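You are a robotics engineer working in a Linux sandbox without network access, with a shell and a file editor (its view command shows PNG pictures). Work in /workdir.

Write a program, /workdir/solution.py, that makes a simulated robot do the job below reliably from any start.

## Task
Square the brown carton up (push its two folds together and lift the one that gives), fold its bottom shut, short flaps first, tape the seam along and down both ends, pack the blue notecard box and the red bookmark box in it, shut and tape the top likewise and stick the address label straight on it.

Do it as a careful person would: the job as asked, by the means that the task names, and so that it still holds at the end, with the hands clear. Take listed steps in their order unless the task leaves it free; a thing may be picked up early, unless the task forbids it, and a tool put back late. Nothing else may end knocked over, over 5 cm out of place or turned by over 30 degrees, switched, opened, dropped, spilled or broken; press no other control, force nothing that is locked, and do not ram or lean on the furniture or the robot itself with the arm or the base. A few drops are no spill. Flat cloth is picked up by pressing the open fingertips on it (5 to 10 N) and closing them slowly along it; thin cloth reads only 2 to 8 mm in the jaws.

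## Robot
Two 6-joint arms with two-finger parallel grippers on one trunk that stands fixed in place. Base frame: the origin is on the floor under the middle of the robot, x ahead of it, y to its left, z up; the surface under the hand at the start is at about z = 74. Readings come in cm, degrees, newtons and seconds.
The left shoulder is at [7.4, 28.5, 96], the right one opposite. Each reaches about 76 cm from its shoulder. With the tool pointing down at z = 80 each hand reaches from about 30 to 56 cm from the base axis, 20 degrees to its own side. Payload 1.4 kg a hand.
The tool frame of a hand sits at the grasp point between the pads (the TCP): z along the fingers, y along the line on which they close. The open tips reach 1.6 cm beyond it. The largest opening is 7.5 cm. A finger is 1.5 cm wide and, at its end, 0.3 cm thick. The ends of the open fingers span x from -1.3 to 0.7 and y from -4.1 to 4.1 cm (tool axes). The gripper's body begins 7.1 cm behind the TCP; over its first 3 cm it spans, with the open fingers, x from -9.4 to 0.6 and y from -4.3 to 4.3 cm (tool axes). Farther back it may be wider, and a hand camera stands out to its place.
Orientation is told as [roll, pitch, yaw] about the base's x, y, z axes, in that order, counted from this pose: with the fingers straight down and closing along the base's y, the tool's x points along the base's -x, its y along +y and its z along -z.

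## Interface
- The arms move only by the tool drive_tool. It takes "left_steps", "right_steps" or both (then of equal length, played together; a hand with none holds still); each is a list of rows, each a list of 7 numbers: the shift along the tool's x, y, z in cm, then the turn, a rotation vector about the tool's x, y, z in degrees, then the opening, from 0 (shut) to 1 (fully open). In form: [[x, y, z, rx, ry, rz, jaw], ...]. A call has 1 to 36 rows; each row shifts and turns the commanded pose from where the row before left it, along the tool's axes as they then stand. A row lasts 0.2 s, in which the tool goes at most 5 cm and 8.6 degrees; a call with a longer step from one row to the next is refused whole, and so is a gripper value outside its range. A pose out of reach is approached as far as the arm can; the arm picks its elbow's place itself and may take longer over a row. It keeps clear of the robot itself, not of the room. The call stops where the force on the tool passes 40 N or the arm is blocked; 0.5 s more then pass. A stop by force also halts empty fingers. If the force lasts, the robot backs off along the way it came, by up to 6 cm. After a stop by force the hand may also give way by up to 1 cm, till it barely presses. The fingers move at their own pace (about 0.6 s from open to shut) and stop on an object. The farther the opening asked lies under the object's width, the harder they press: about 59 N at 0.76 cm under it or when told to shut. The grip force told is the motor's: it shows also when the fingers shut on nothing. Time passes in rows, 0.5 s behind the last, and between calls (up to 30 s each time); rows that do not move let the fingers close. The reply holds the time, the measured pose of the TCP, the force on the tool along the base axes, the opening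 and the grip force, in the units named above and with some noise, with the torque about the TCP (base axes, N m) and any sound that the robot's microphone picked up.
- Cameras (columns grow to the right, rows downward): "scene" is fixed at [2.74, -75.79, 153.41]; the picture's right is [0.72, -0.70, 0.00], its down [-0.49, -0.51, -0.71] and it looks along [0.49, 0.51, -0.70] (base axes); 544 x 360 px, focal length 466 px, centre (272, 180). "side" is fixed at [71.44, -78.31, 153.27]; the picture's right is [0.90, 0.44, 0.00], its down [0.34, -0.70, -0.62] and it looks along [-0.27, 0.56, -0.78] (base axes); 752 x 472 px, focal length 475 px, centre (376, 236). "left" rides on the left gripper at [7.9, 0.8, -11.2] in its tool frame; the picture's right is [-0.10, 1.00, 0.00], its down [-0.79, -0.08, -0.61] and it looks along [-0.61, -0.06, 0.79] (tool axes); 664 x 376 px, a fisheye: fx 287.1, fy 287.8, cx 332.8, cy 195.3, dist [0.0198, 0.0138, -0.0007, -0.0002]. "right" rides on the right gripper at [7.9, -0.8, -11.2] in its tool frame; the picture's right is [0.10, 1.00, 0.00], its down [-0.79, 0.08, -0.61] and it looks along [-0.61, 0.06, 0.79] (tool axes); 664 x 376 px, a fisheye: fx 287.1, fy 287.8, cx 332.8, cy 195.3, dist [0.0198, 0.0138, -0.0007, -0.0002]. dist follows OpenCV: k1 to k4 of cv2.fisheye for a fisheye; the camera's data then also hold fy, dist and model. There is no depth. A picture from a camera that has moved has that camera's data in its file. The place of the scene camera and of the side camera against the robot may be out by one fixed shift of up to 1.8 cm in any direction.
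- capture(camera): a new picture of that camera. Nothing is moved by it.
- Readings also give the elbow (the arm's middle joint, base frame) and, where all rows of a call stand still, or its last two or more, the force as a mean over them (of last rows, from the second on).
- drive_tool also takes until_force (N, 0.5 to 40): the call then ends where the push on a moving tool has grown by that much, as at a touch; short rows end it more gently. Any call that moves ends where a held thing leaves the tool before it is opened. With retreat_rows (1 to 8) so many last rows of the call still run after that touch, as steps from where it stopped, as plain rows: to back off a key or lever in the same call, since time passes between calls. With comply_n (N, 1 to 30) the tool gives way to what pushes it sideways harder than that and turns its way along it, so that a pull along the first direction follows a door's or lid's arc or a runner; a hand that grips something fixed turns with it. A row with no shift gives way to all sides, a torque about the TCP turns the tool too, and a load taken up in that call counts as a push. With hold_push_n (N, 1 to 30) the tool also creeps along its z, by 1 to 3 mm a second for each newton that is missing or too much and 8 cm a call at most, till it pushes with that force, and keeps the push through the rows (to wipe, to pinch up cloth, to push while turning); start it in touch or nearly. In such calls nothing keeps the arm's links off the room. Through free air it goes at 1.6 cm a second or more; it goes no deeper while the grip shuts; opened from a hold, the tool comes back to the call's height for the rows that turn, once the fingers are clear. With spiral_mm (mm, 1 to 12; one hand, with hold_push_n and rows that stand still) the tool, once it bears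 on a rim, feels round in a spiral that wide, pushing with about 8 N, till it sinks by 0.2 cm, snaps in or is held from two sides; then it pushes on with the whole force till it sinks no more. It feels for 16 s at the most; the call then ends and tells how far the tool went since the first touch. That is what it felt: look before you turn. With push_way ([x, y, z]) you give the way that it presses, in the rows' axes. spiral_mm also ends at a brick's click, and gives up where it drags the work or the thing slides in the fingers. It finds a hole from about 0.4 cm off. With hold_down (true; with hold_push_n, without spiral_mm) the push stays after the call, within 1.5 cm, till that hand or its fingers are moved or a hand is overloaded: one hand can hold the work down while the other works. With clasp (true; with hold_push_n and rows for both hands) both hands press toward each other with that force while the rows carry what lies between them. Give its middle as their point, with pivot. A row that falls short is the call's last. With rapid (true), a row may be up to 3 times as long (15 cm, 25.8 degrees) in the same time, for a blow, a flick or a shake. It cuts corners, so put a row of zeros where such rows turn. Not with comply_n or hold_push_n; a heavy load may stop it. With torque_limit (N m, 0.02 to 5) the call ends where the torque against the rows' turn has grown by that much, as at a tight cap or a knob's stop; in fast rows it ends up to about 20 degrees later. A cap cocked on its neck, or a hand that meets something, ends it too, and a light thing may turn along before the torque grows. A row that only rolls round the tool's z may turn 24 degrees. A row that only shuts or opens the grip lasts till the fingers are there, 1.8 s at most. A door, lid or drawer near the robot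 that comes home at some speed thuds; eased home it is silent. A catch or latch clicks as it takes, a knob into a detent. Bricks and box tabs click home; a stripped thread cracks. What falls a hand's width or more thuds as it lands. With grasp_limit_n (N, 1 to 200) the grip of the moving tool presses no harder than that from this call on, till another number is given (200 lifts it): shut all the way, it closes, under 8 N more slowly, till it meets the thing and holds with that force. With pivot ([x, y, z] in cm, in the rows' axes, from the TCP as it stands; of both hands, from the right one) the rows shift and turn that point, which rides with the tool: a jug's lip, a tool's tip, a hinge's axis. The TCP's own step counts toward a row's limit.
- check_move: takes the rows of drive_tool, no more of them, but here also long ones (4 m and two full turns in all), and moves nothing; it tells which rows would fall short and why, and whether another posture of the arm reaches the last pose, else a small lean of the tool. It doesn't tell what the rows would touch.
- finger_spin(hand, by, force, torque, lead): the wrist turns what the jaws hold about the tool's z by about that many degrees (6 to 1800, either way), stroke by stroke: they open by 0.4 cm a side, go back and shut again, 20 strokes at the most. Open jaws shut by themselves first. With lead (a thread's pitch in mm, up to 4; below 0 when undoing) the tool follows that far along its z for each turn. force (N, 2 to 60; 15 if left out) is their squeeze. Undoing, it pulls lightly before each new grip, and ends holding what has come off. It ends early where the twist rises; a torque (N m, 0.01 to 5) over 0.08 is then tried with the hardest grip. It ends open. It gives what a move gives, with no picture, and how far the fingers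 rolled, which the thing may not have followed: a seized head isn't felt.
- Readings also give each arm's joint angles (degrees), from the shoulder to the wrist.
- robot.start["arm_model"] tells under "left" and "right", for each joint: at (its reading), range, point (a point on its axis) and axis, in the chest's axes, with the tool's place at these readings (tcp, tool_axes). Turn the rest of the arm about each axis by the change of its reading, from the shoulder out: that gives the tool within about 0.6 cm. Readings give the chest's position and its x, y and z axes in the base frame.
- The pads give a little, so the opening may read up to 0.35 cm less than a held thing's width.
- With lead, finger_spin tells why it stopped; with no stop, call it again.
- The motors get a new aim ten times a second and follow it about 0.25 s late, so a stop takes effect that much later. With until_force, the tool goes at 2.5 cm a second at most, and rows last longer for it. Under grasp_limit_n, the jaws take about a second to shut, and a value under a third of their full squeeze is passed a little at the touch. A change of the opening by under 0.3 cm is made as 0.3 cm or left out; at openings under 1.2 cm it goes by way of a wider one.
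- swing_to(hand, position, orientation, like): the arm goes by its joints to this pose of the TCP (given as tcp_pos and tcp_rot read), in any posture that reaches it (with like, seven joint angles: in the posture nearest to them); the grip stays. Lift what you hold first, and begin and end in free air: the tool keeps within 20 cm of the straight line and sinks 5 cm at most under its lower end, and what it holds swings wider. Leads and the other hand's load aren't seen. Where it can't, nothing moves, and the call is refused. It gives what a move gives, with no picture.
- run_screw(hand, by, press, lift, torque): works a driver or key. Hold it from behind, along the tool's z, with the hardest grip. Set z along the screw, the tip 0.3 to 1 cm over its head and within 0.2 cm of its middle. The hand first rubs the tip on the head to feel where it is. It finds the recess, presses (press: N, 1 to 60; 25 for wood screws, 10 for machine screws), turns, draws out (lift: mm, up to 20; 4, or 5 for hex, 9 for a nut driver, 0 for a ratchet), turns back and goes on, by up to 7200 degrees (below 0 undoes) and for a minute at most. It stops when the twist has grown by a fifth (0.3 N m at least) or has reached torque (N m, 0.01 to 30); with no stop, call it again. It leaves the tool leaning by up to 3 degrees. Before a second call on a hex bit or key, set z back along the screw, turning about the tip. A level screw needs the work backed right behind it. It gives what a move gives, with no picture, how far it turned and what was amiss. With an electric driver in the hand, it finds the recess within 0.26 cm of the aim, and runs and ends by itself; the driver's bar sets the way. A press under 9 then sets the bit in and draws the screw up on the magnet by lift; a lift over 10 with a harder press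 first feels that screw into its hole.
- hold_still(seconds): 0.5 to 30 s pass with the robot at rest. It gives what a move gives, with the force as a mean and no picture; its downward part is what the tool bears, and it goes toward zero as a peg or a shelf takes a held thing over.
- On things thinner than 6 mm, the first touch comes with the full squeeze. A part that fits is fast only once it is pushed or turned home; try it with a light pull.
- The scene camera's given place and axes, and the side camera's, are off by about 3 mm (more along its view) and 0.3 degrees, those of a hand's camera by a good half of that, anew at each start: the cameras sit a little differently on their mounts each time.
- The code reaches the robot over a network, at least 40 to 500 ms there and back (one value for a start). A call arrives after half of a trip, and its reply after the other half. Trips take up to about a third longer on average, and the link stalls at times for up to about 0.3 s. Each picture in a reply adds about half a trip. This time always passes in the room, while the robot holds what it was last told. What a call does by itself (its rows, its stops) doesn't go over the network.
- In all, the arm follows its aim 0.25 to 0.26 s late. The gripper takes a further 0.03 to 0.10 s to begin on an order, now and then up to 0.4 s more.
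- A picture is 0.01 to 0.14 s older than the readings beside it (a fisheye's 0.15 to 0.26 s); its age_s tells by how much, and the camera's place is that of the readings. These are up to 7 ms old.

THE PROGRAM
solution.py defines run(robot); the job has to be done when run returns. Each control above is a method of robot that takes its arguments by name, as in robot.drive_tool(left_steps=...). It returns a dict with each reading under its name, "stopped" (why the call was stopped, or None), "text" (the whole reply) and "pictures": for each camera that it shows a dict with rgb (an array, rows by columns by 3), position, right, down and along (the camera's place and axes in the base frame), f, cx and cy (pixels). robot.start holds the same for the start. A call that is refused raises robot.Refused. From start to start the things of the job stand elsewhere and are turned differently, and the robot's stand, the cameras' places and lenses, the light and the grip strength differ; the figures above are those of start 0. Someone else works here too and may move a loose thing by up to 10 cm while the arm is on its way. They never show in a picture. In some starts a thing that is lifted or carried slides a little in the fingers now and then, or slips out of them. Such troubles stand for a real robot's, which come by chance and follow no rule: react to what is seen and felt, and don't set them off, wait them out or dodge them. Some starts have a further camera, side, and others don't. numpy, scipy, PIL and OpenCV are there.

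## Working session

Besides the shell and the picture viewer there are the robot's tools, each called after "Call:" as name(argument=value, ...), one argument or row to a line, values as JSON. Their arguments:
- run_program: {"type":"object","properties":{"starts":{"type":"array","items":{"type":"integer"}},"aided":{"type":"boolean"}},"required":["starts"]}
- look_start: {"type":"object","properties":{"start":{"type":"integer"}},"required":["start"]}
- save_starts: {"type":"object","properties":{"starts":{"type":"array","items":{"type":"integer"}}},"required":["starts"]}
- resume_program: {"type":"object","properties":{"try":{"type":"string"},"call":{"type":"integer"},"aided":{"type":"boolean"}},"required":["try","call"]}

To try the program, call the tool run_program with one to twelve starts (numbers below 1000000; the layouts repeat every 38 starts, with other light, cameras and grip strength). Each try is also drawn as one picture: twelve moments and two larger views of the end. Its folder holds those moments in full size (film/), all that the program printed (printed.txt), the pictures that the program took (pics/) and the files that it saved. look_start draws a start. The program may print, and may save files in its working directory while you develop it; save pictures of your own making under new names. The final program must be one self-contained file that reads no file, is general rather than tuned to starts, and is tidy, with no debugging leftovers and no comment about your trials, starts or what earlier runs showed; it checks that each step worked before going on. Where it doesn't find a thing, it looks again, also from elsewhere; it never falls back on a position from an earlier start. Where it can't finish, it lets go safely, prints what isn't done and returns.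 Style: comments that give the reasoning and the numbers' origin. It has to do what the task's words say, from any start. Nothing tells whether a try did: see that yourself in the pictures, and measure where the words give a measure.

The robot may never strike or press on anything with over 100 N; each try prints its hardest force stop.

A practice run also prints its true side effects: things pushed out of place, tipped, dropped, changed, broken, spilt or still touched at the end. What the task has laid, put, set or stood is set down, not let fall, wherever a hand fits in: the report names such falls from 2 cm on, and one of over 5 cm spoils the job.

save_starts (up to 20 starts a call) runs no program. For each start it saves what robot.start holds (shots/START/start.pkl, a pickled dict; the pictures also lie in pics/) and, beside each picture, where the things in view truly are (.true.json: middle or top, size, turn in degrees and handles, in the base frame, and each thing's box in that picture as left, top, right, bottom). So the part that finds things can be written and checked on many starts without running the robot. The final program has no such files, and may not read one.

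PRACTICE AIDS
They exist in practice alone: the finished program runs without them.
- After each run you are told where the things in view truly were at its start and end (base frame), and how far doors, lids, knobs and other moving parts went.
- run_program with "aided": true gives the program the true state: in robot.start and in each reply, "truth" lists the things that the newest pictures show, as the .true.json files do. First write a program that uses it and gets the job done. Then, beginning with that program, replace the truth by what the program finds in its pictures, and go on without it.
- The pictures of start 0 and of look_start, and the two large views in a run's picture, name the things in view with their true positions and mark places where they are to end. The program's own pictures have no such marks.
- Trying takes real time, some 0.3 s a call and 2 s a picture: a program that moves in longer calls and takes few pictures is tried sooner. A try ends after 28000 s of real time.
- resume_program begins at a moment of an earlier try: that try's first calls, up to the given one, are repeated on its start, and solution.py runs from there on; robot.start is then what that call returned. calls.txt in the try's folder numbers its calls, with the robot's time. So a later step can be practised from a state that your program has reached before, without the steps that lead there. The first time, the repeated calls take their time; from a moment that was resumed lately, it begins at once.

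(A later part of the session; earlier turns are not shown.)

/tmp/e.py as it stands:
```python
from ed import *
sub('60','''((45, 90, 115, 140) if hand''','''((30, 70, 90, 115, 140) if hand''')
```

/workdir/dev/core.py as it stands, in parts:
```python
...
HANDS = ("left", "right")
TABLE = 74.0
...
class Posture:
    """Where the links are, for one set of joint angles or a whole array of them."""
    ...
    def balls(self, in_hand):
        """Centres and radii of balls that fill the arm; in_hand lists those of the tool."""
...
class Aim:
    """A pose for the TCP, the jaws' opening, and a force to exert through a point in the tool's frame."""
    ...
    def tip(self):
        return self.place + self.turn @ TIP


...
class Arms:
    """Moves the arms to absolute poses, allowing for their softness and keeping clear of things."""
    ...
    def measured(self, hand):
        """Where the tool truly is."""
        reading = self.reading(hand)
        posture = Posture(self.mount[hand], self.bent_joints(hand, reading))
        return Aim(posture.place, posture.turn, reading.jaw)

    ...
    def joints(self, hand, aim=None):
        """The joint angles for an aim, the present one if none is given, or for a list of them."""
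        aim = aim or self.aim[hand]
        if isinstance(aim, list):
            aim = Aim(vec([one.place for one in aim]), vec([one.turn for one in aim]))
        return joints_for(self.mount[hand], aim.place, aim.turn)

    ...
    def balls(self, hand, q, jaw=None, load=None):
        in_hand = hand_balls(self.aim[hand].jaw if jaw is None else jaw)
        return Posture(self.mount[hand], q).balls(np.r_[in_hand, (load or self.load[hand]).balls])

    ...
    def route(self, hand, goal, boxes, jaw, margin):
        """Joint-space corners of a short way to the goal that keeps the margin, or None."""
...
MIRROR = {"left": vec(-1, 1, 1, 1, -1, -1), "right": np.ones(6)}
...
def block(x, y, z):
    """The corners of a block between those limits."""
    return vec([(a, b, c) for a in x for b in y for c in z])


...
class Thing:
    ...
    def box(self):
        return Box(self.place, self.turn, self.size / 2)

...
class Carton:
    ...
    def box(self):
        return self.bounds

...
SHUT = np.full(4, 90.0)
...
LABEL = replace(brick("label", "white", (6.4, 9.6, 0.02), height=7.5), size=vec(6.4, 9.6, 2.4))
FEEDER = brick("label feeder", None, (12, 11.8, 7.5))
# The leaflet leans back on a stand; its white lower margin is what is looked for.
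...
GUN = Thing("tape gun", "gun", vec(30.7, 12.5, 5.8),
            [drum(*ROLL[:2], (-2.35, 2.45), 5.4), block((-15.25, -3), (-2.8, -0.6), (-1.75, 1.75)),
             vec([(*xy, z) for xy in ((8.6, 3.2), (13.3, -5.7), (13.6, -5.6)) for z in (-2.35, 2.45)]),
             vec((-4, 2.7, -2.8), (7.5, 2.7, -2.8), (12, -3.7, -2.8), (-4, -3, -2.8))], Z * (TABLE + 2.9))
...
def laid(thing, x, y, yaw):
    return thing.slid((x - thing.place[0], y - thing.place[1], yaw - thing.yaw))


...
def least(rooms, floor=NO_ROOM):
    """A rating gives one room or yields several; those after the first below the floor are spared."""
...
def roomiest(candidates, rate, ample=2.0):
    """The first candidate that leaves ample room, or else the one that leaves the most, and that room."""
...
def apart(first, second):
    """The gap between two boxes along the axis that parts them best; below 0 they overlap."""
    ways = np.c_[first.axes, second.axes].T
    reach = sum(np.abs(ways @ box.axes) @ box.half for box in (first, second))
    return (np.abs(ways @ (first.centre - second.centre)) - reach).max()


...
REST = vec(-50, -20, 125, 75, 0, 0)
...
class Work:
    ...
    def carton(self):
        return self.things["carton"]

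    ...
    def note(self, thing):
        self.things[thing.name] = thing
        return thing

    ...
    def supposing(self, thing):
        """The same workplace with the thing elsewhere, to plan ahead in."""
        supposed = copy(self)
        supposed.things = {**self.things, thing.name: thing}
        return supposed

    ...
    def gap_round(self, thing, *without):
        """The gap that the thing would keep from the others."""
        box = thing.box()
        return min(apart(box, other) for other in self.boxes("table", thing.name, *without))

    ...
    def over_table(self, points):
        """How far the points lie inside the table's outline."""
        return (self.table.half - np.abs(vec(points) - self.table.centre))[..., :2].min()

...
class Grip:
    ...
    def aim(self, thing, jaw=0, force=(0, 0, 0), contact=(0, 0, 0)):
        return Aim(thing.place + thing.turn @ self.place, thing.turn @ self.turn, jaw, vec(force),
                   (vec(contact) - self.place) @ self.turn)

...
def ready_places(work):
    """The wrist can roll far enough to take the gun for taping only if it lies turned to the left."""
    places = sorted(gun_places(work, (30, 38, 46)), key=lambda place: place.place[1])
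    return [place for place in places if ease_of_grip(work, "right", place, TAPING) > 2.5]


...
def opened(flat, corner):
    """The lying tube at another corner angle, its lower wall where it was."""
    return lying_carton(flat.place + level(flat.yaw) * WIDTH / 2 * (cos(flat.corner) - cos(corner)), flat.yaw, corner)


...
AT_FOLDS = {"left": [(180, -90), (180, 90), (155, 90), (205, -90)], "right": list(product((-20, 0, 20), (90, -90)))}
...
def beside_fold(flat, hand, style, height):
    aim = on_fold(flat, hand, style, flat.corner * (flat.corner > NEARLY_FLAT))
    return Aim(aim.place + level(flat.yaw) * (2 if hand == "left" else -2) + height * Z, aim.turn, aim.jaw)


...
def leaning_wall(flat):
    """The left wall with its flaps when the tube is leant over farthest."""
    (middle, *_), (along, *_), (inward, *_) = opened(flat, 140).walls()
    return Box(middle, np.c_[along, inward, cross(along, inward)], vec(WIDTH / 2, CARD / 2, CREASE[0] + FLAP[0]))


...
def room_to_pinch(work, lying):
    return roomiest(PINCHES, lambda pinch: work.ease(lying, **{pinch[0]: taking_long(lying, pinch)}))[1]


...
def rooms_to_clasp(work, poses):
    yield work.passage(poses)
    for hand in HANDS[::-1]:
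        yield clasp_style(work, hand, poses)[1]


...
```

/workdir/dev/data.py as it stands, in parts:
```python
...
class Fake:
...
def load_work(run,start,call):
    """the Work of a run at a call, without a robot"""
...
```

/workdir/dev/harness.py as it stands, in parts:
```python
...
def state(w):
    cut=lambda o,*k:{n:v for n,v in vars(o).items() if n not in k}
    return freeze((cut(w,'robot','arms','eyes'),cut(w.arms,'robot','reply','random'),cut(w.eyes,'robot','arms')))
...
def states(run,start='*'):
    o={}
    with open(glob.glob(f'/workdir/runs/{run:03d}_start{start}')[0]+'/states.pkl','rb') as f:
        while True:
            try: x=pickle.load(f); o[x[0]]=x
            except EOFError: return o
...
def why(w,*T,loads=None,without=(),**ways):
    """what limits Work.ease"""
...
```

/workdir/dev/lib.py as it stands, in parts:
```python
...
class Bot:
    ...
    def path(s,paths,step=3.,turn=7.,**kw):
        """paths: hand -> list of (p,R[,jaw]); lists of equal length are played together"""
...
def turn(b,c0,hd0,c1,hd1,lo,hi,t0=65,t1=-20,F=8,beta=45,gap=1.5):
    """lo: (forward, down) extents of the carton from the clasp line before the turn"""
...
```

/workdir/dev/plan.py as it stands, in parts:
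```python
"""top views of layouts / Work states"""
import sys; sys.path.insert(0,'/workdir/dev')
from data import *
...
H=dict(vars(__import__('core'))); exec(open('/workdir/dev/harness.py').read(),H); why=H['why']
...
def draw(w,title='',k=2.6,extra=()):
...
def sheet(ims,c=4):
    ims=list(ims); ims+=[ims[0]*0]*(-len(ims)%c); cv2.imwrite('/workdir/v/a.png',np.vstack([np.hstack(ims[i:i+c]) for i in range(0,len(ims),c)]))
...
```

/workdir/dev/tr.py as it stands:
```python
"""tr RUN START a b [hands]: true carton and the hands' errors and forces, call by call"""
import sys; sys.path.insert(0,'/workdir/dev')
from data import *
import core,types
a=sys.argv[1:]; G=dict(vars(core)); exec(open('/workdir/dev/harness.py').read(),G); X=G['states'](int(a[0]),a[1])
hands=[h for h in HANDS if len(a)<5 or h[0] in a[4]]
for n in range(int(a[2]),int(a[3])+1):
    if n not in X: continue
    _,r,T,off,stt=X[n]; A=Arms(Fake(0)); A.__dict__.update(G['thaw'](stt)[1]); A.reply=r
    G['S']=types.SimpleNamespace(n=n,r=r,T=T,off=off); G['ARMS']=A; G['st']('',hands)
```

View /workdir/v/a.png

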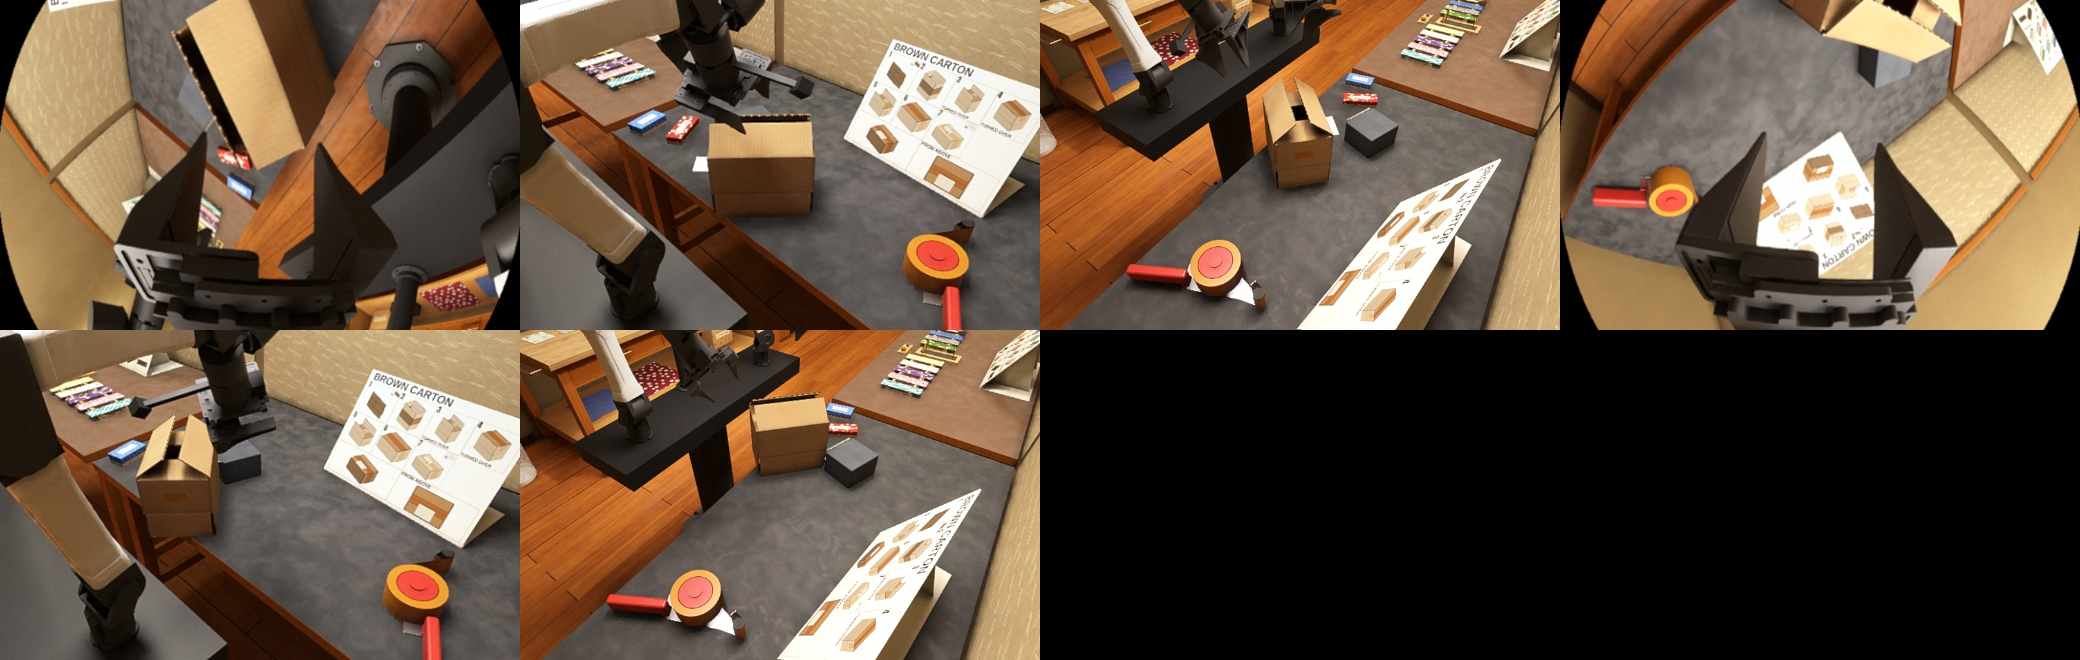

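```bash
cd /workdir && cat > /tmp/a.py <<'E'
import sys; sys.path.insert(0,'/workdir/dev')
from plan import *
w=load_work(112,'146',522); w2=load_work(112,'146',523); a=w.arms; c=w2.carton; w.note(c)
boxes=w.boxes()+[replace(c,upper=SHUT).box()]
print(a.random.bit_generator.state['state']['state']%100000, w2.arms.random.bit_generator.state['state']['state']%100000)
for n in (521,522,523,524):
    x=load_work(112,'146',n); print(n,x.arms.joints('left'),x.arms.aim['left'].place,x.arms.measured('left').place,x.arms.joints('right'),x.arms.reply.get('t'),x.arms.reply.get('stopped'))
posture = Posture(a.mount['left'], REST * MIRROR['left']); goal=a.joints('left',Aim(posture.place,posture.turn))
R=a.route('left',goal,boxes,1,3); print(R,a.random.bit_generator.state['state']['state']%100000)
q=np.concatenate([np.linspace(x,y,16) for x,y in zip(R,R[1:])])[:14]
cs,r=a.balls('left',q,1)
for b in (32,38,17,18,19): print(b,(cs[::2,b]-c.place)@c.turn)
print(c.box().half,(c.box().centre-c.place)@c.turn,replace(c,upper=SHUT).box().half,(replace(c,upper=SHUT).box().centre-c.place)@c.turn)
E
python3 /tmp/a.py
```

```text
11971 11971
521 [-54.76  20.35 128.08 -29.19  14.16 -76.79] [ 34.66 -10.66  90.  ] [ 34.76 -10.74  90.03] [-20.49  38.15 111.91  37.51  63.4   96.55] 1051.4 None
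522 [-55.09  16.06 134.3  -31.08  14.45 -76.95] [33.05 -8.74 90.  ] [33.16 -8.83 89.95] [-22.4   42.48 103.82  45.02  63.01  92.35] 1053.7 None
523 [ 43.27 -18.25 126.    67.26   0.47  -4.73] [18.02 40.96 94.83] [17.8  40.98 94.58] [-22.4   42.48 103.82  45.02  63.01  92.35] 1061.7 None
524 [ 50. -20. 125.  75.  -0.  -0.] [14.66 40.29 96.02] [14.45 40.28 95.81] [-22.4   42.48 103.82  45.02  63.01  92.35] 1062.9 None
[array([-55.09,  16.06, 134.3 , -31.08,  14.45, -76.95]), array([ -2.69, -20.16, 129.39,  25.01, -53.42, -39.27]), array([ 50., -20., 125.,  75.,  -0.,  -0.])] 99566
32 [[ 9.96  6.2   6.62]
 [10.99  3.25  7.88]
 [12.69  0.56  9.42]
 [14.96 -1.78 11.24]
 [17.69 -3.67 13.33]
 [20.75 -5.08 15.68]
 [24.02 -5.97 18.24]]
38 [[13.86  3.89  0.28]
 [15.06  0.73  1.72]
 [16.82 -2.11  3.36]
 [19.04 -4.54  5.19]
 [21.6  -6.49  7.2 ]
 [24.39 -7.89  9.38]
 [27.28 -8.74 11.71]]
17 [[23.6  15.34  6.88]
 [25.1  11.59  8.86]
 [27.22  8.05 11.  ]
 [29.86  4.84 13.23]
 [32.93  2.06 15.47]
 [36.3  -0.19 17.65]
 [39.85 -1.84 19.71]]
18 [[ 18.73   0.26  12.82]
 [ 19.1   -3.2   14.47]
 [ 20.18  -6.44  16.18]
 [ 21.92  -9.33  17.96]
 [ 24.22 -11.78  19.83]
 [ 26.99 -13.7   21.79]
 [ 30.11 -15.05  23.82]]
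19 [[ 21.53  -1.4    8.27]
 [ 22.02  -5.01  10.05]
 [ 23.14  -8.35  11.83]
 [ 24.84 -11.32  13.62]
 [ 27.03 -13.8   15.43]
 [ 29.61 -15.72  17.27]
 [ 32.45 -17.04  19.14]]
[10.82  7.37 11.18] [ 0.    0.   -1.02] [10.82  7.37  8.59] [ 0.    0.   -3.61]
```

```bash
cd /workdir && cat dev/gaps.py; python3 dev/gaps.py 112 184 l 158 160 161; python3 dev/gaps.py 112 146 l 160 161 248 249; python3 dev/tr.py 112 146 246 251 l; cat > /tmp/a.py <<'E'
import sys; sys.path.insert(0,'/workdir/dev')
from plan import *
for st,n in (('184',160),('146',160),('146',248)):
    w=load_work(112,st,n); a=w.arms; f=w.carton; m=a.measured('left'); print(st,n,f.place,round(f.yaw),f.corner,'tip',m.tip,'aim',a.aim['left'].tip,'x',m.turn[:,0],'z',m.turn[:,2],a.joints('left',m))
    for style in AT_FOLDS['left']:
        print('   ',style,why(w,f,left=[beside_fold(f,'left',style,h) for h in (0,2.5,5)]))
E
python3 /tmp/a.py
```

```text
"""gaps RUN START hand calls...: force reading and the nearest things at the measured pose and at the aim"""
import sys; sys.path.insert(0,'/workdir/dev')
from data import *
run,s,h=int(sys.argv[1]),sys.argv[2],{'l':'left','r':'right'}[sys.argv[3]]
for n in map(int,sys.argv[4:]):
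    w=load_work(run,s,n); a=w.arms; o=[]
    for m in(a.measured(h),a.aim[h]):
        q=a.joints(h,m); c,r=a.balls(h,q); B=[*((k,t.box()) for k,t in w.things.items()),('table',w.table),('trunk',TRUNK[0]),('mast',TRUNK[1])]
        G=sorted((((g:=(b.distance(c)-r)[2:]).min()),k[:7],g.argmin()+2) for k,b in B); o.append(' '.join(f'{k}/b{i}:{g:.1f}' for g,k,i in G[:4]))
    m=a.measured(h); print(n,'tip',m.tip.round(1),'z',m.turn[:,2],'F',a.reply[h+'_wrist_force'],'q',a.joints(h,m).round(),'\n    ',o[0],'| aim',o[1])
158 tip [41.5 -4.1 78.9] z [ 0.18 -0.51 -0.84] F [1.0, -1.0, 0.0] q [-33.  42.  98.  14. -19. -59.] 
     label/b37:3.0 carton/b38:4.1 label f/b25:4.4 table/b38:4.7 | aim label/b43:3.4 carton/b38:4.4 label f/b25:4.7 table/b38:5.0
160 tip [41.4 -3.9 75.6] z [ 0.19 -0.5  -0.84] F [-6.2, 4.4, 11.4] q [-33.  47.  99.   8. -18. -59.] 
     label/b18:1.2 table/b38:1.4 carton/b32:1.7 label f/b19:3.0 | aim label/b18:-0.3 table/b38:-0.1 carton/b32:1.6 label f/b18:2.1
161 tip [41.9 -4.3 76. ] z [ 0.2  -0.45 -0.87] F [0.7, 0.8, 0.5] q [-34.  47.  97.  12. -15. -66.] 
     label/b18:1.4 carton/b32:1.6 table/b38:1.8 label f/b18:3.3 | aim carton/b32:-0.4 label/b18:-0.2 table/b38:-0.0 label f/b18:2.2
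160 tip [41.8 -2.8 75.5] z [ 0.18 -0.5  -0.85] F [-7.5, 4.4, 11.7] q [-31.  46.  99.   9. -19. -57.] 
     label/b18:1.1 table/b38:1.3 carton/b32:2.0 label f/b19:2.8 | aim label/b18:-0.4 table/b38:-0.1 label f/b18:1.6 carton/b32:1.6
161 tip [41.6 -3.  75.8] z [ 0.17 -0.44 -0.88] F [-0.5, 0.4, -0.4] q [-32.  46.  97.  14. -16. -64.] 
     label/b18:1.2 table/b38:1.7 carton/b32:2.0 label f/b18:2.9 | aim carton/b32:-0.4 label/b18:-0.3 table/b38:-0.0 label f/b18:1.7
248 tip [44.3 -2.9 77.8] z [ 0.15 -0.53 -0.83] F [-12.2, 8.9, 18.4] q [-29.  48.  90.  17. -23. -53.] 
     label/b43:-0.3 label f/b19:2.0 carton/b32:3.3 table/b38:3.6 | aim label/b37:-0.8 table/b38:-0.1 label f/b19:0.4 carton/b32:1.6
249 tip [43.6 -3.4 77.8] z [ 0.13 -0.49 -0.86] F [-1.1, 1.2, 1.0] q [-31.  48.  88.  21. -20. -59.] 
     label/b37:0.3 label f/b19:2.2 carton/b38:2.9 table/b38:3.6 | aim label/b37:-0.7 carton/b32:-0.4 label f/b19:-0.4 table/b38:-0.0
#246  c[41.4 -23.1 74.6] hd82 dz0.02 th0 sh2 B:0,0,-0,0 T:0,0,-0,0 L e[0.4 0.1 0.1] F[-0.2 -0.6 -0.3] w0.0
#247  c[41.4 -23.1 74.6] hd82 dz0.02 th0 sh2 B:0,0,-0,0 T:0,0,-0,0 L e[0.4 0.1 0.1] F[-0.2 -0.5 -0.2] w0.0
#248  c[41.4 -23.1 74.6] hd82 dz0.02 th0 sh2 B:0,0,-0,0 T:0,0,-0,0 L e[0.2 0.1 3.7] F[4.2 -9.8 -15.9] w0.0
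#249  c[41.5 -23.1 74.6] hd82 dz0.02 th0 sh2 B:0,0,0,0 T:0,0,-0,0 L e[-0.3 1.6 3.6] F[3.7 -26.0 -19.8] w0.0
#250  c[40.9 -22.8 74.6] hd80 dz0.02 th0 sh2 B:0,0,0,0 T:0,0,-0,0 L e[-0.5 1.3 3.5] F[5.0 -19.2 -19.5] w0.0
#251  c[39.6 -13.8 74.6] hd69 dz0.02 th0 sh2 B:0,-0,0,1 T:0,0,0,0 L e[-0.8 -3.5 1.3] F[-0.4 5.0 0.8] w0.0
184 160 [ 39.47 -23.36  74.61] 85 3.5 tip [41.39 -3.91 75.58] aim [41.28 -3.75 74.08] x [-0.94 -0.34 -0.01] z [ 0.19 -0.5  -0.84] [-33.37  46.51  99.21   7.79 -18.49 -58.87]
    (180, -90) lb19-label f@0:-1.1 lb19-label@0:-1.1
    (180, 90) lJ6=142@2:-6.1 lb17-label@0:1.3
    (155, 90) lJ6=176@2:-14.5 lb17-label@0:1.3
    (205, -90) lb18-label@0:-0.2 lb18-label f@0:2.1
146 160 [ 39.9  -22.63  74.61] 84 3.5 tip [41.78 -2.77 75.54] aim [41.79 -3.04 74.08] x [-0.94 -0.34  0.  ] z [ 0.18 -0.5  -0.85] [-31.49  46.41  99.18   8.85 -19.29 -56.96]
    (180, -90) lb19-label f@0:-1.8 lb12-label@0:-0.6
    (180, 90) lJ6=144@2:-6.6 lb17-label@0:1.6
    (155, 90) lJ6=178@2:-15.0 lb17-label@0:1.3
    (205, -90) lb18-label@0:-0.3 lb18-label f@0:1.7
146 248 [ 41.62 -22.57  74.67] 83 3.9277015549028746 tip [44.34 -2.95 77.81] aim [44.16 -3.05 74.08] x [-0.96 -0.3   0.01] z [ 0.15 -0.53 -0.83] [-29.24  48.37  89.57  17.36 -22.64 -53.04]
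    (180, -90) lb19-label f@0:-2.2 lb43-label@1:-2.0
    (180, 90) lJ6=149@2:-7.7 lb17-label@0:1.6
    (155, 90) lJ6=-178@0:-14.9 lb22-label@0:-0.2
    (205, -90) lb37-label@0:-0.8 lb19-label f@0:0.4
```

```bash
cd /workdir && cat > /tmp/a.py <<'E'
import sys; sys.path.insert(0,'/workdir/dev')
from plan import *
w=load_work(112,'184',92); flat=w.carton; print(w.homes[GUN.name].place,w.homes[GUN.name].yaw,[(tuple(p.place[:2].round()),round(p.yaw)) for p in ready_places(w)])
def rooms_at(work,flat):
    tube = opened(flat, 80)
    yield work.gap_round(flat) + 1
    yield min(apart(leaning_wall(flat), box) for box in work.boxes("table", "carton")) + 0.5
    yield work.over_table(flat.place) - 3
    for hand in HANDS:
        yield roomiest(AT_FOLDS[hand], partial(ease_at_fold, work, flat, hand), ample=3)[1]
    yield max(room_to_pinch(work, tube) + 1, min(1.5, least(rooms_to_clasp(work, [tube, tube]))))
for tag,ww in (('now',w),('home',w.supposing(w.homes[GUN.name])),('none',w.supposing(laid(GUN,90,-70,0)))):
    R=[]
    for x in (39,41,43,45,47):
      for y in range(-34,-14,2):
        for yaw in range(70,121,5):
            f=laid(flat,x,y,yaw); m=least(rooms_at(ww,f),0)
            if m>0.5: R.append((m,x,y,yaw,np.round(list(rooms_at(ww,f)),1)))
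    print(tag,len(R))
    for r in sorted(R,key=lambda r:-r[0])[:7]: print('  ',r[1:])
E
python3 /tmp/a.py; cat dev/all.sh; sed -n 1,200p dev/mock.py | wc -l
```

```text
[ 54.53 -57.44  76.9 ] 10.30727349887956 [((np.float64(48.0), np.float64(-58.0)), 30), ((np.float64(45.0), np.float64(-58.0)), 30), ((np.float64(51.0), np.float64(-58.0)), 30), ((np.float64(48.0), np.float64(-58.0)), 38), ((np.float64(45.0), np.float64(-58.0)), 38), ((np.float64(48.0), np.float64(-55.0)), 30), ((np.float64(45.0), np.float64(-55.0)), 30), ((np.float64(51.0), np.float64(-55.0)), 30), ((np.float64(54.0), np.float64(-55.0)), 30), ((np.float64(48.0), np.float64(-55.0)), 38), ((np.float64(45.0), np.float64(-55.0)), 38), ((np.float64(51.0), np.float64(-55.0)), 38), ((np.float64(48.0), np.float64(-55.0)), 46), ((np.float64(45.0), np.float64(-55.0)), 46), ((np.float64(48.0), np.float64(-52.0)), 30), ((np.float64(45.0), np.float64(-52.0)), 30), ((np.float64(51.0), np.float64(-52.0)), 30), ((np.float64(48.0), np.float64(-52.0)), 38), ((np.float64(45.0), np.float64(-52.0)), 38), ((np.float64(51.0), np.float64(-52.0)), 38), ((np.float64(54.0), np.float64(-52.0)), 38), ((np.float64(48.0), np.float64(-52.0)), 46), ((np.float64(45.0), np.float64(-52.0)), 46), ((np.float64(51.0), np.float64(-52.0)), 46), ((np.float64(45.0), np.float64(-49.0)), 30), ((np.float64(48.0), np.float64(-49.0)), 38), ((np.float64(45.0), np.float64(-49.0)), 38), ((np.float64(51.0), np.float64(-49.0)), 38), ((np.float64(54.0), np.float64(-49.0)), 38), ((np.float64(48.0), np.float64(-49.0)), 46), ((np.float64(45.0), np.float64(-49.0)), 46), ((np.float64(51.0), np.float64(-49.0)), 46), ((np.float64(54.0), np.float64(-49.0)), 46), ((np.float64(54.0), np.float64(-46.0)), 46)]
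now 6
   (39, -18, 100, array([1.7, 3.7, 2.7, 1.2, 1.6, 1.5]))
   (39, -16, 100, array([1.3, 3.8, 2.7, 1.2, 3.3, 1.5]))
   (39, -20, 95, array([1. , 1.9, 2.7, 3. , 1.1, 1.7]))
   (39, -18, 95, array([0.8, 2. , 2.7, 3. , 2.8, 1.7]))
   (39, -16, 95, array([0.7, 2.1, 2.7, 3. , 3.9, 1.7]))
   (39, -20, 100, array([2. , 3.1, 2.7, 1.2, 0.6, 1.5]))
home 9
   (39, -20, 100, array([2. , 3.1, 2.7, 1.2, 1.7, 1.5]))
   (39, -18, 100, array([1.7, 3.7, 2.7, 1.2, 3.6, 1.5]))
   (39, -16, 100, array([1.3, 3.8, 2.7, 1.2, 4.6, 1.5]))
   (39, -22, 95, array([1.2, 1.1, 2.7, 3. , 1.3, 1.7]))
   (41, -20, 105, array([1. , 3.3, 4.7, 1.6, 1.8, 1.5]))
   (39, -20, 95, array([1. , 1.9, 2.7, 3. , 2.2, 1.7]))
   (39, -18, 95, array([0.8, 2. , 2.7, 3. , 3.3, 1.7]))
none 20
   (41, -22, 105, array([1.6, 2.3, 4.7, 1.6, 3.3, 1.5]))
   (39, -30, 100, array([5. , 2.3, 2.7, 1.2, 1.3, 1.5]))
   (39, -28, 100, array([3.4, 1.9, 2.7, 1.2, 2.4, 1.5]))
   (39, -26, 100, array([3.1, 1.6, 2.7, 1.2, 3.5, 1.5]))
   (39, -22, 100, array([2.4, 1.8, 2.7, 1.2, 5.8, 1.5]))
   (39, -20, 100, array([2. , 3.1, 2.7, 1.2, 6.9, 1.5]))
   (39, -18, 100, array([1.7, 3.7, 2.7, 1.2, 6.9, 1.5]))
cd /workdir
python3 -u dev/mock.py $(seq 0 2 37) > /tmp/m0.txt & python3 -u dev/mock.py $(seq 1 2 37) > /tmp/m1.txt; wait
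sort -n /tmp/m0.txt /tmp/m1.txt | sed -E 's/ [0-9]+r [0-9]+p//; s/take the @[-0-9,]+=0.4#5\/[0-9]+s/LS/' | awk 'NF>4' | cut -c1-300
66
```

```bash
cd /workdir && cat > /tmp/a.py <<'E'
import sys; sys.path.insert(0,'/workdir/dev')
from plan import *
import re
out=[]
for d in sorted(glob.glob('/workdir/runs/10[1-9]_start*')):
    run,start=map(int,re.findall(r'(\d+)_start(\d+)',d)[0])
    if not os.path.exists(d+'/states.pkl'): continue
    S=H['states'](run,start)
    for n in sorted(S):
        if n>330: break
        _,r,T,off,stt=S[n]; D=H['thaw'](stt); aim=D[1]['aim']
        if all(np.allclose(aim[h].force,(0,0,-2)) for h in HANDS):
            A=Arms(Fake(0)); A.__dict__.update(D[1]); A.reply=r
            out.append((run,start,n,*[round(A.measured(h).tip[2]-TABLE,2) for h in HANDS],round(D[0]['things']['carton'].corner)))
a=np.array(out); print(len(a)); print(a[np.argsort(-a[:,3:5].max(axis=1))[:8]]); print(np.percentile(a[:,3:5],[5,50,95],axis=0))
E
python3 /tmp/a.py; cat dev/mock.py; cat x/e.py
```

```text
66
[[101.    32.   160.     3.43   0.27   4.  ]
 [104.   108.   160.     2.99   0.27   4.  ]
 [102.    32.   149.     2.89   0.29   4.  ]
 [102.    13.   160.     2.75   0.29   4.  ]
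 [106.   108.   160.     2.08   0.32   4.  ]
 [107.   127.   160.     1.87   0.3    4.  ]
 [101.    29.   124.     1.29   0.32   4.  ]
 [109.   141.   142.     0.63   0.47   4.  ]]
[[0.09 0.22]
 [0.2  0.31]
 [2.58 0.41]]
"""dry run of solution.py without physics: python3 dev/mock.py LAYOUT... [-v]   (a resumed experiment ignores LAYOUT)"""
import sys,runpy,pickle,os,io,contextlib,traceback,time; sys.path.insert(0,'/workdir/dev')
import numpy as np, lib
from scipy.spatial.transform import Rotation as Ro
class Refused(Exception): pass
class Mock:
    Refused=Refused
    def __init__(s,n):
        s.start=pickle.load(open(f'/workdir/shots/{n}/start.pkl','rb')); s.r=dict(s.start); s.n=s.rows=s.pics=0
        s.cmd={h:(np.array(s.r[h+'_tcp_pos']),lib.rpy2R(s.r[h+'_tcp_rot'])) for h in('left','right')}
    def resume(s,r,command):
        s.start={**s.start,**r}; s.r=dict(s.start); s.cmd={h:(a.place,a.turn) for h,a in command.items()}
    def rep(s):
        s.n+=1; s.r=dict(s.r); s.r['t']+=1
        for h,(p,R) in s.cmd.items(): s.r[h+'_tcp_pos']=list(p); s.r[h+'_tcp_rot']=list(lib.R2rpy(R))
        s.r['stopped']=None; s.r['heard']='rip'; return s.r
    def swing_to(s,**k): return s.rep()
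    def drive_tool(s,left_steps=None,right_steps=None,**kw):
        s.rows+=len(left_steps or right_steps)
        assert not(left_steps and right_steps) or len(left_steps)==len(right_steps)
        for h,rows in(('left',left_steps),('right',right_steps)):
            if rows is None: continue
            assert 1<=len(rows)<=36
            p,R=s.cmd[h]
            for r in rows:
                r=np.array(r); assert np.linalg.norm(r[:3])<=5 and np.linalg.norm(r[3:6])<=8.6 and 0<=r[6]<=1,r
                p=p+R@r[:3]; R=R@Ro.from_rotvec(r[3:6],degrees=True).as_matrix()
            s.r[h+'_grip_width']=7.5*r[6]; s.cmd[h]=(p,R)
        return s.rep()
    def hold_still(s,seconds): return s.rep()
os.makedirs('/tmp/mock',exist_ok=True); os.chdir('/tmp/mock')
args=[a for a in sys.argv[1:] if a!='-v']
for n in(range(38) if args==['all'] else map(int,args or ['0'])):
    G={'__name__':'sol'}; sys.modules['sol']=type(sys)('sol'); exec(compile(open('/workdir/solution.py').read(),'/workdir/solution.py','exec'),G); g=type('g',(),G); m=Mock(n); W=G['Work']
    def survey(w):
        L=pickle.load(open('/workdir/dev/layouts.pkl','rb'))[n]; laid=G['laid']
        lo,hi=np.array((L['edge'],-78,64.)),np.array((95.7,max(L['gun'][1]+94,L['blue'][1]+8,L['red'][1]+8),74)); w.table=G['Box']((lo+hi)/2,np.eye(3),(hi-lo)/2)
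        w.note(G['leaflet_at'](laid(G['LEAFLET_FOOT'],*L['leaf'])))
        for t,k in((G['GUN'],'gun'),(G['GOODS'][0],'blue'),(G['GOODS'][1],'red'),(G['LABEL'],'label')): w.note(laid(t,*L[k]))
        w.note(G['feeder_under'](w.things['label'])); w.note(G['lying_carton'](L['carton'][:2],L['carton'][2],G['FLAT'])); w.rest('left','right')
    def picture(s,*c): m.pics+=len(c); return []
    G["STEPS"]=(("survey",survey),)+G["STEPS"][1:]; W.picture=picture; W.fit=lambda s,t,*a,**k:t; W.match=lambda *a:1; G["best_fit"]=lambda s,shape,spread:shape(0*spread); G["bare_share"]=lambda *a:0; G["lies_inside"]=lambda w,g:True; G["survey"]=survey; G["follow_wall"]=lambda *a:None; check=G['check']; choose=G['choose']; notes=[]
    G['check']=lambda ok,why: check(ok,why) if 'no room' in why else None
    def spy(what,c,rate,*a,**k):
        t=time.time(); r=choose(what,c,rate,*a,**k); e=G['least'](rate(r))
        if e<min(1.,k.get('ample',9)) or time.time()-t>8: notes.append(f'{what[:9]}={e:.1f}/{time.time()-t:.0f}s')
        return r
    bp=G['best_place']
    def spy2(thing,spots,rate,*a,**k):
        t=time.time(); r,e=bp(thing,spots,rate,*a,**k); f=sys._getframe(1); who=f.f_locals.get('what',f.f_code.co_name)[:9]
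        if e<1.5 or time.time()-t>8 or '-v' in sys.argv:
            rs=[]
            for x in rate(r):
                rs.append(x)
                if x<=-1: break
            notes.append(f'{who}@{r.place[0]:.0f},{r.place[1]:.0f},{r.yaw:.0f}={e:.1f}#{np.argmin(rs)}/{time.time()-t:.0f}s')
        return r,e
    G['best_place']=spy2
    if os.environ.get('TRACE'): G['Failed'].__init__=lambda e,*a:print('TRACE',a,'>'.join(f.name for f in traceback.extract_stack()[:-1] if 'solution' in f.filename))
    G['choose']=spy; G['MOCK']=True; t=time.time(); out=io.StringIO(); res='ok'
    with contextlib.redirect_stdout(sys.stdout if '-v' in sys.argv else out):
        try: G['run'](m)
        except Exception as e: res=f'{type(e).__name__} {e} @'+'>'.join(f'{f.name}:{f.lineno}' for f in traceback.extract_tb(e.__traceback__)[1:] if 'solution' in f.filename)
    pickle.dump(G['state'](G['W']),open(f'/tmp/mock/last{n}.pkl','wb')) if 'W' in G else None
    say=[l for l in out.getvalue().splitlines() if l.startswith(('Not done','Trying','Looking','>'))]
    print(n,res,f'{m.n}c {m.rows}r {m.pics}p {time.time()-t:.0f}s',*notes,*say)
NOSIDE=()
def run(robot): job(robot,109,306,138,7,99)
```

```bash
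cd /workdir && for a in "107 127 160" "102 13 160" "101 29 124" "106 108 160" "109 141 142"; do set -- $a; python3 dev/gaps.py $1 $2 l $3; done; cat > /tmp/a.py <<'E'
import sys; sys.path.insert(0,'/workdir/dev')
from plan import *
ims=[]
for run,st,n in ((107,'127',160),(102,'13',160),(101,'29',124),(106,'108',160),(109,'141',142),(112,'184',160),(112,'146',248)):
    w=load_work(run,st,n); a=w.arms; m=a.measured('left'); im=draw(w,f'{run}:{st} {w.carton.place[:2].round(1)} {w.carton.yaw:.0f}',k=7)
    c,r=a.balls('left',a.joints('left',m)); k=7
    for p,rr in list(zip(c,r))[18:]: cv2.circle(im,(int((45-p[1])*k),int((95-p[0])*k)),int(rr*k),(0,160,0),1)
    cv2.putText(im,f'{run}:{st} {w.carton.place[:2].round(1)} {w.carton.yaw:.0f}',(200,190),0,.55,(0,0,0),2)
    ims.append(im[170:500,190:560])
    L=w.things['label']; F=w.things['label feeder']
    corners=m.place+block((-9.4,0.6),(-4.3,4.3),(-7.1,-7.1))@m.turn.T
    print(run,st,'body corners in feeder frame',((corners-F.place)@F.turn).round(1).tolist(),'label',((L.place-F.place)@F.turn).round(1),L.size)
sheet(ims)
E
python3 /tmp/a.py
```

```text
160 tip [40.5 -2.4 75.9] z [ 0.12 -0.53 -0.84] F [-8.5, 5.2, 10.9] q [-30.  47.  99.  14. -25. -51.] 
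     label/b18:1.3 table/b38:1.7 label f/b19:1.8 carton/b32:2.0 | aim label/b18:-0.4 table/b38:-0.1 label f/b18:1.3 carton/b32:1.6
160 tip [41.9 -3.5 76.7] z [ 0.16 -0.52 -0.84] F [-10.7, 6.9, 15.9] q [-30.  47.  97.  14. -23. -56.] 
     label/b37:0.7 label f/b19:1.5 carton/b32:2.5 table/b38:2.6 | aim label/b18:-0.4 table/b38:-0.1 label f/b19:0.7 carton/b32:1.6
124 tip [27.8  5.9 75.3] z [ 0.08 -0.53 -0.85] F [0.5, 0.4, -0.1] q [-30.  25. 141.  -9. -26. -45.] 
     table/b38:1.1 trunk/b17:1.4 carton/b32:1.8 red boo/b25:4.1 | aim table/b38:-0.1 carton/b32:1.5 trunk/b17:1.7 red boo/b25:3.0
160 tip [41.6 -2.5 76.1] z [ 0.13 -0.53 -0.84] F [-10.9, 6.1, 12.6] q [-31.  48.  95.  13. -23. -51.] 
     label/b37:1.3 table/b38:1.9 carton/b32:2.0 label f/b19:2.1 | aim label/b18:-0.4 table/b38:-0.1 label f/b18:1.2 carton/b32:1.6
142 tip [30.1  3.2 74.6] z [ 0.08 -0.54 -0.84] F [-0.1, -0.3, 0.8] q [-31.  32. 132.  -8. -25. -47.] 
     table/b38:0.4 carton/b32:1.5 red boo/b25:3.0 blue no/b31:3.1 | aim table/b38:-0.1 carton/b32:1.5 red boo/b25:2.5 blue no/b31:2.7
107 127 body corners in feeder frame [[-6.1, 1.6, 7.7], [-6.1, 1.6, 7.7], [-7.2, 8.8, 3.1], [-7.2, 8.8, 3.1], [-16.0, 0.2, 7.8], [-16.0, 0.2, 7.8], [-17.1, 7.3, 3.1], [-17.1, 7.3, 3.1]] label [-3.5  0.   3.8] [6.4 9.6 2.4]
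102 13 body corners in feeder frame [[-5.1, 1.3, 8.6], [-5.1, 1.3, 8.6], [-6.7, 8.3, 3.9], [-6.7, 8.3, 3.9], [-14.8, -1.0, 8.6], [-14.8, -1.0, 8.6], [-16.5, 6.0, 3.9], [-16.5, 6.0, 3.9]] label [-3.5 -0.   3.8] [6.4 9.6 2.4]
101 29 body corners in feeder frame [[-9.2, 17.9, 7.2], [-9.2, 17.9, 7.2], [-6.5, 24.7, 2.6], [-6.5, 24.7, 2.6], [-18.5, 21.6, 7.2], [-18.5, 21.6, 7.2], [-15.8, 28.4, 2.6], [-15.8, 28.4, 2.6]] label [-3.5  0.   3.8] [6.4 9.6 2.4]
106 108 body corners in feeder frame [[-5.7, 1.8, 7.9], [-5.7, 1.8, 7.9], [-7.9, 8.6, 3.2], [-7.9, 8.6, 3.2], [-15.2, -1.3, 8.0], [-15.2, -1.3, 8.0], [-17.4, 5.6, 3.3], [-17.4, 5.6, 3.3]] label [-3.5  0.   3.8] [6.4 9.6 2.4]
109 141 body corners in feeder frame [[-15.0, 1.9, 6.5], [-15.0, 1.9, 6.5], [-16.1, 9.0, 1.8], [-16.1, 9.0, 1.8], [-24.9, 0.4, 6.5], [-24.9, 0.4, 6.5], [-26.0, 7.5, 1.8], [-26.0, 7.5, 1.8]] label [-3.5 -0.   3.8] [6.4 9.6 2.4]
112 184 body corners in feeder frame [[-6.6, 0.9, 7.5], [-6.6, 0.9, 7.5], [-9.5, 7.6, 2.9], [-9.5, 7.6, 2.9], [-15.8, -3.0, 7.5], [-15.8, -3.0, 7.5], [-18.7, 3.6, 2.9], [-18.7, 3.6, 2.9]] label [-3.5 -0.   3.8] [6.4 9.6 2.4]
112 146 body corners in feeder frame [[-3.3, 2.1, 9.6], [-3.3, 2.1, 9.6], [-5.9, 8.8, 4.8], [-5.9, 8.8, 4.8], [-12.6, -1.4, 9.7], [-12.6, -1.4, 9.7], [-15.2, 5.2, 4.9], [-15.2, 5.2, 4.9]] label [-3.5 -0.   3.8] [6.4 9.6 2.4]
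```

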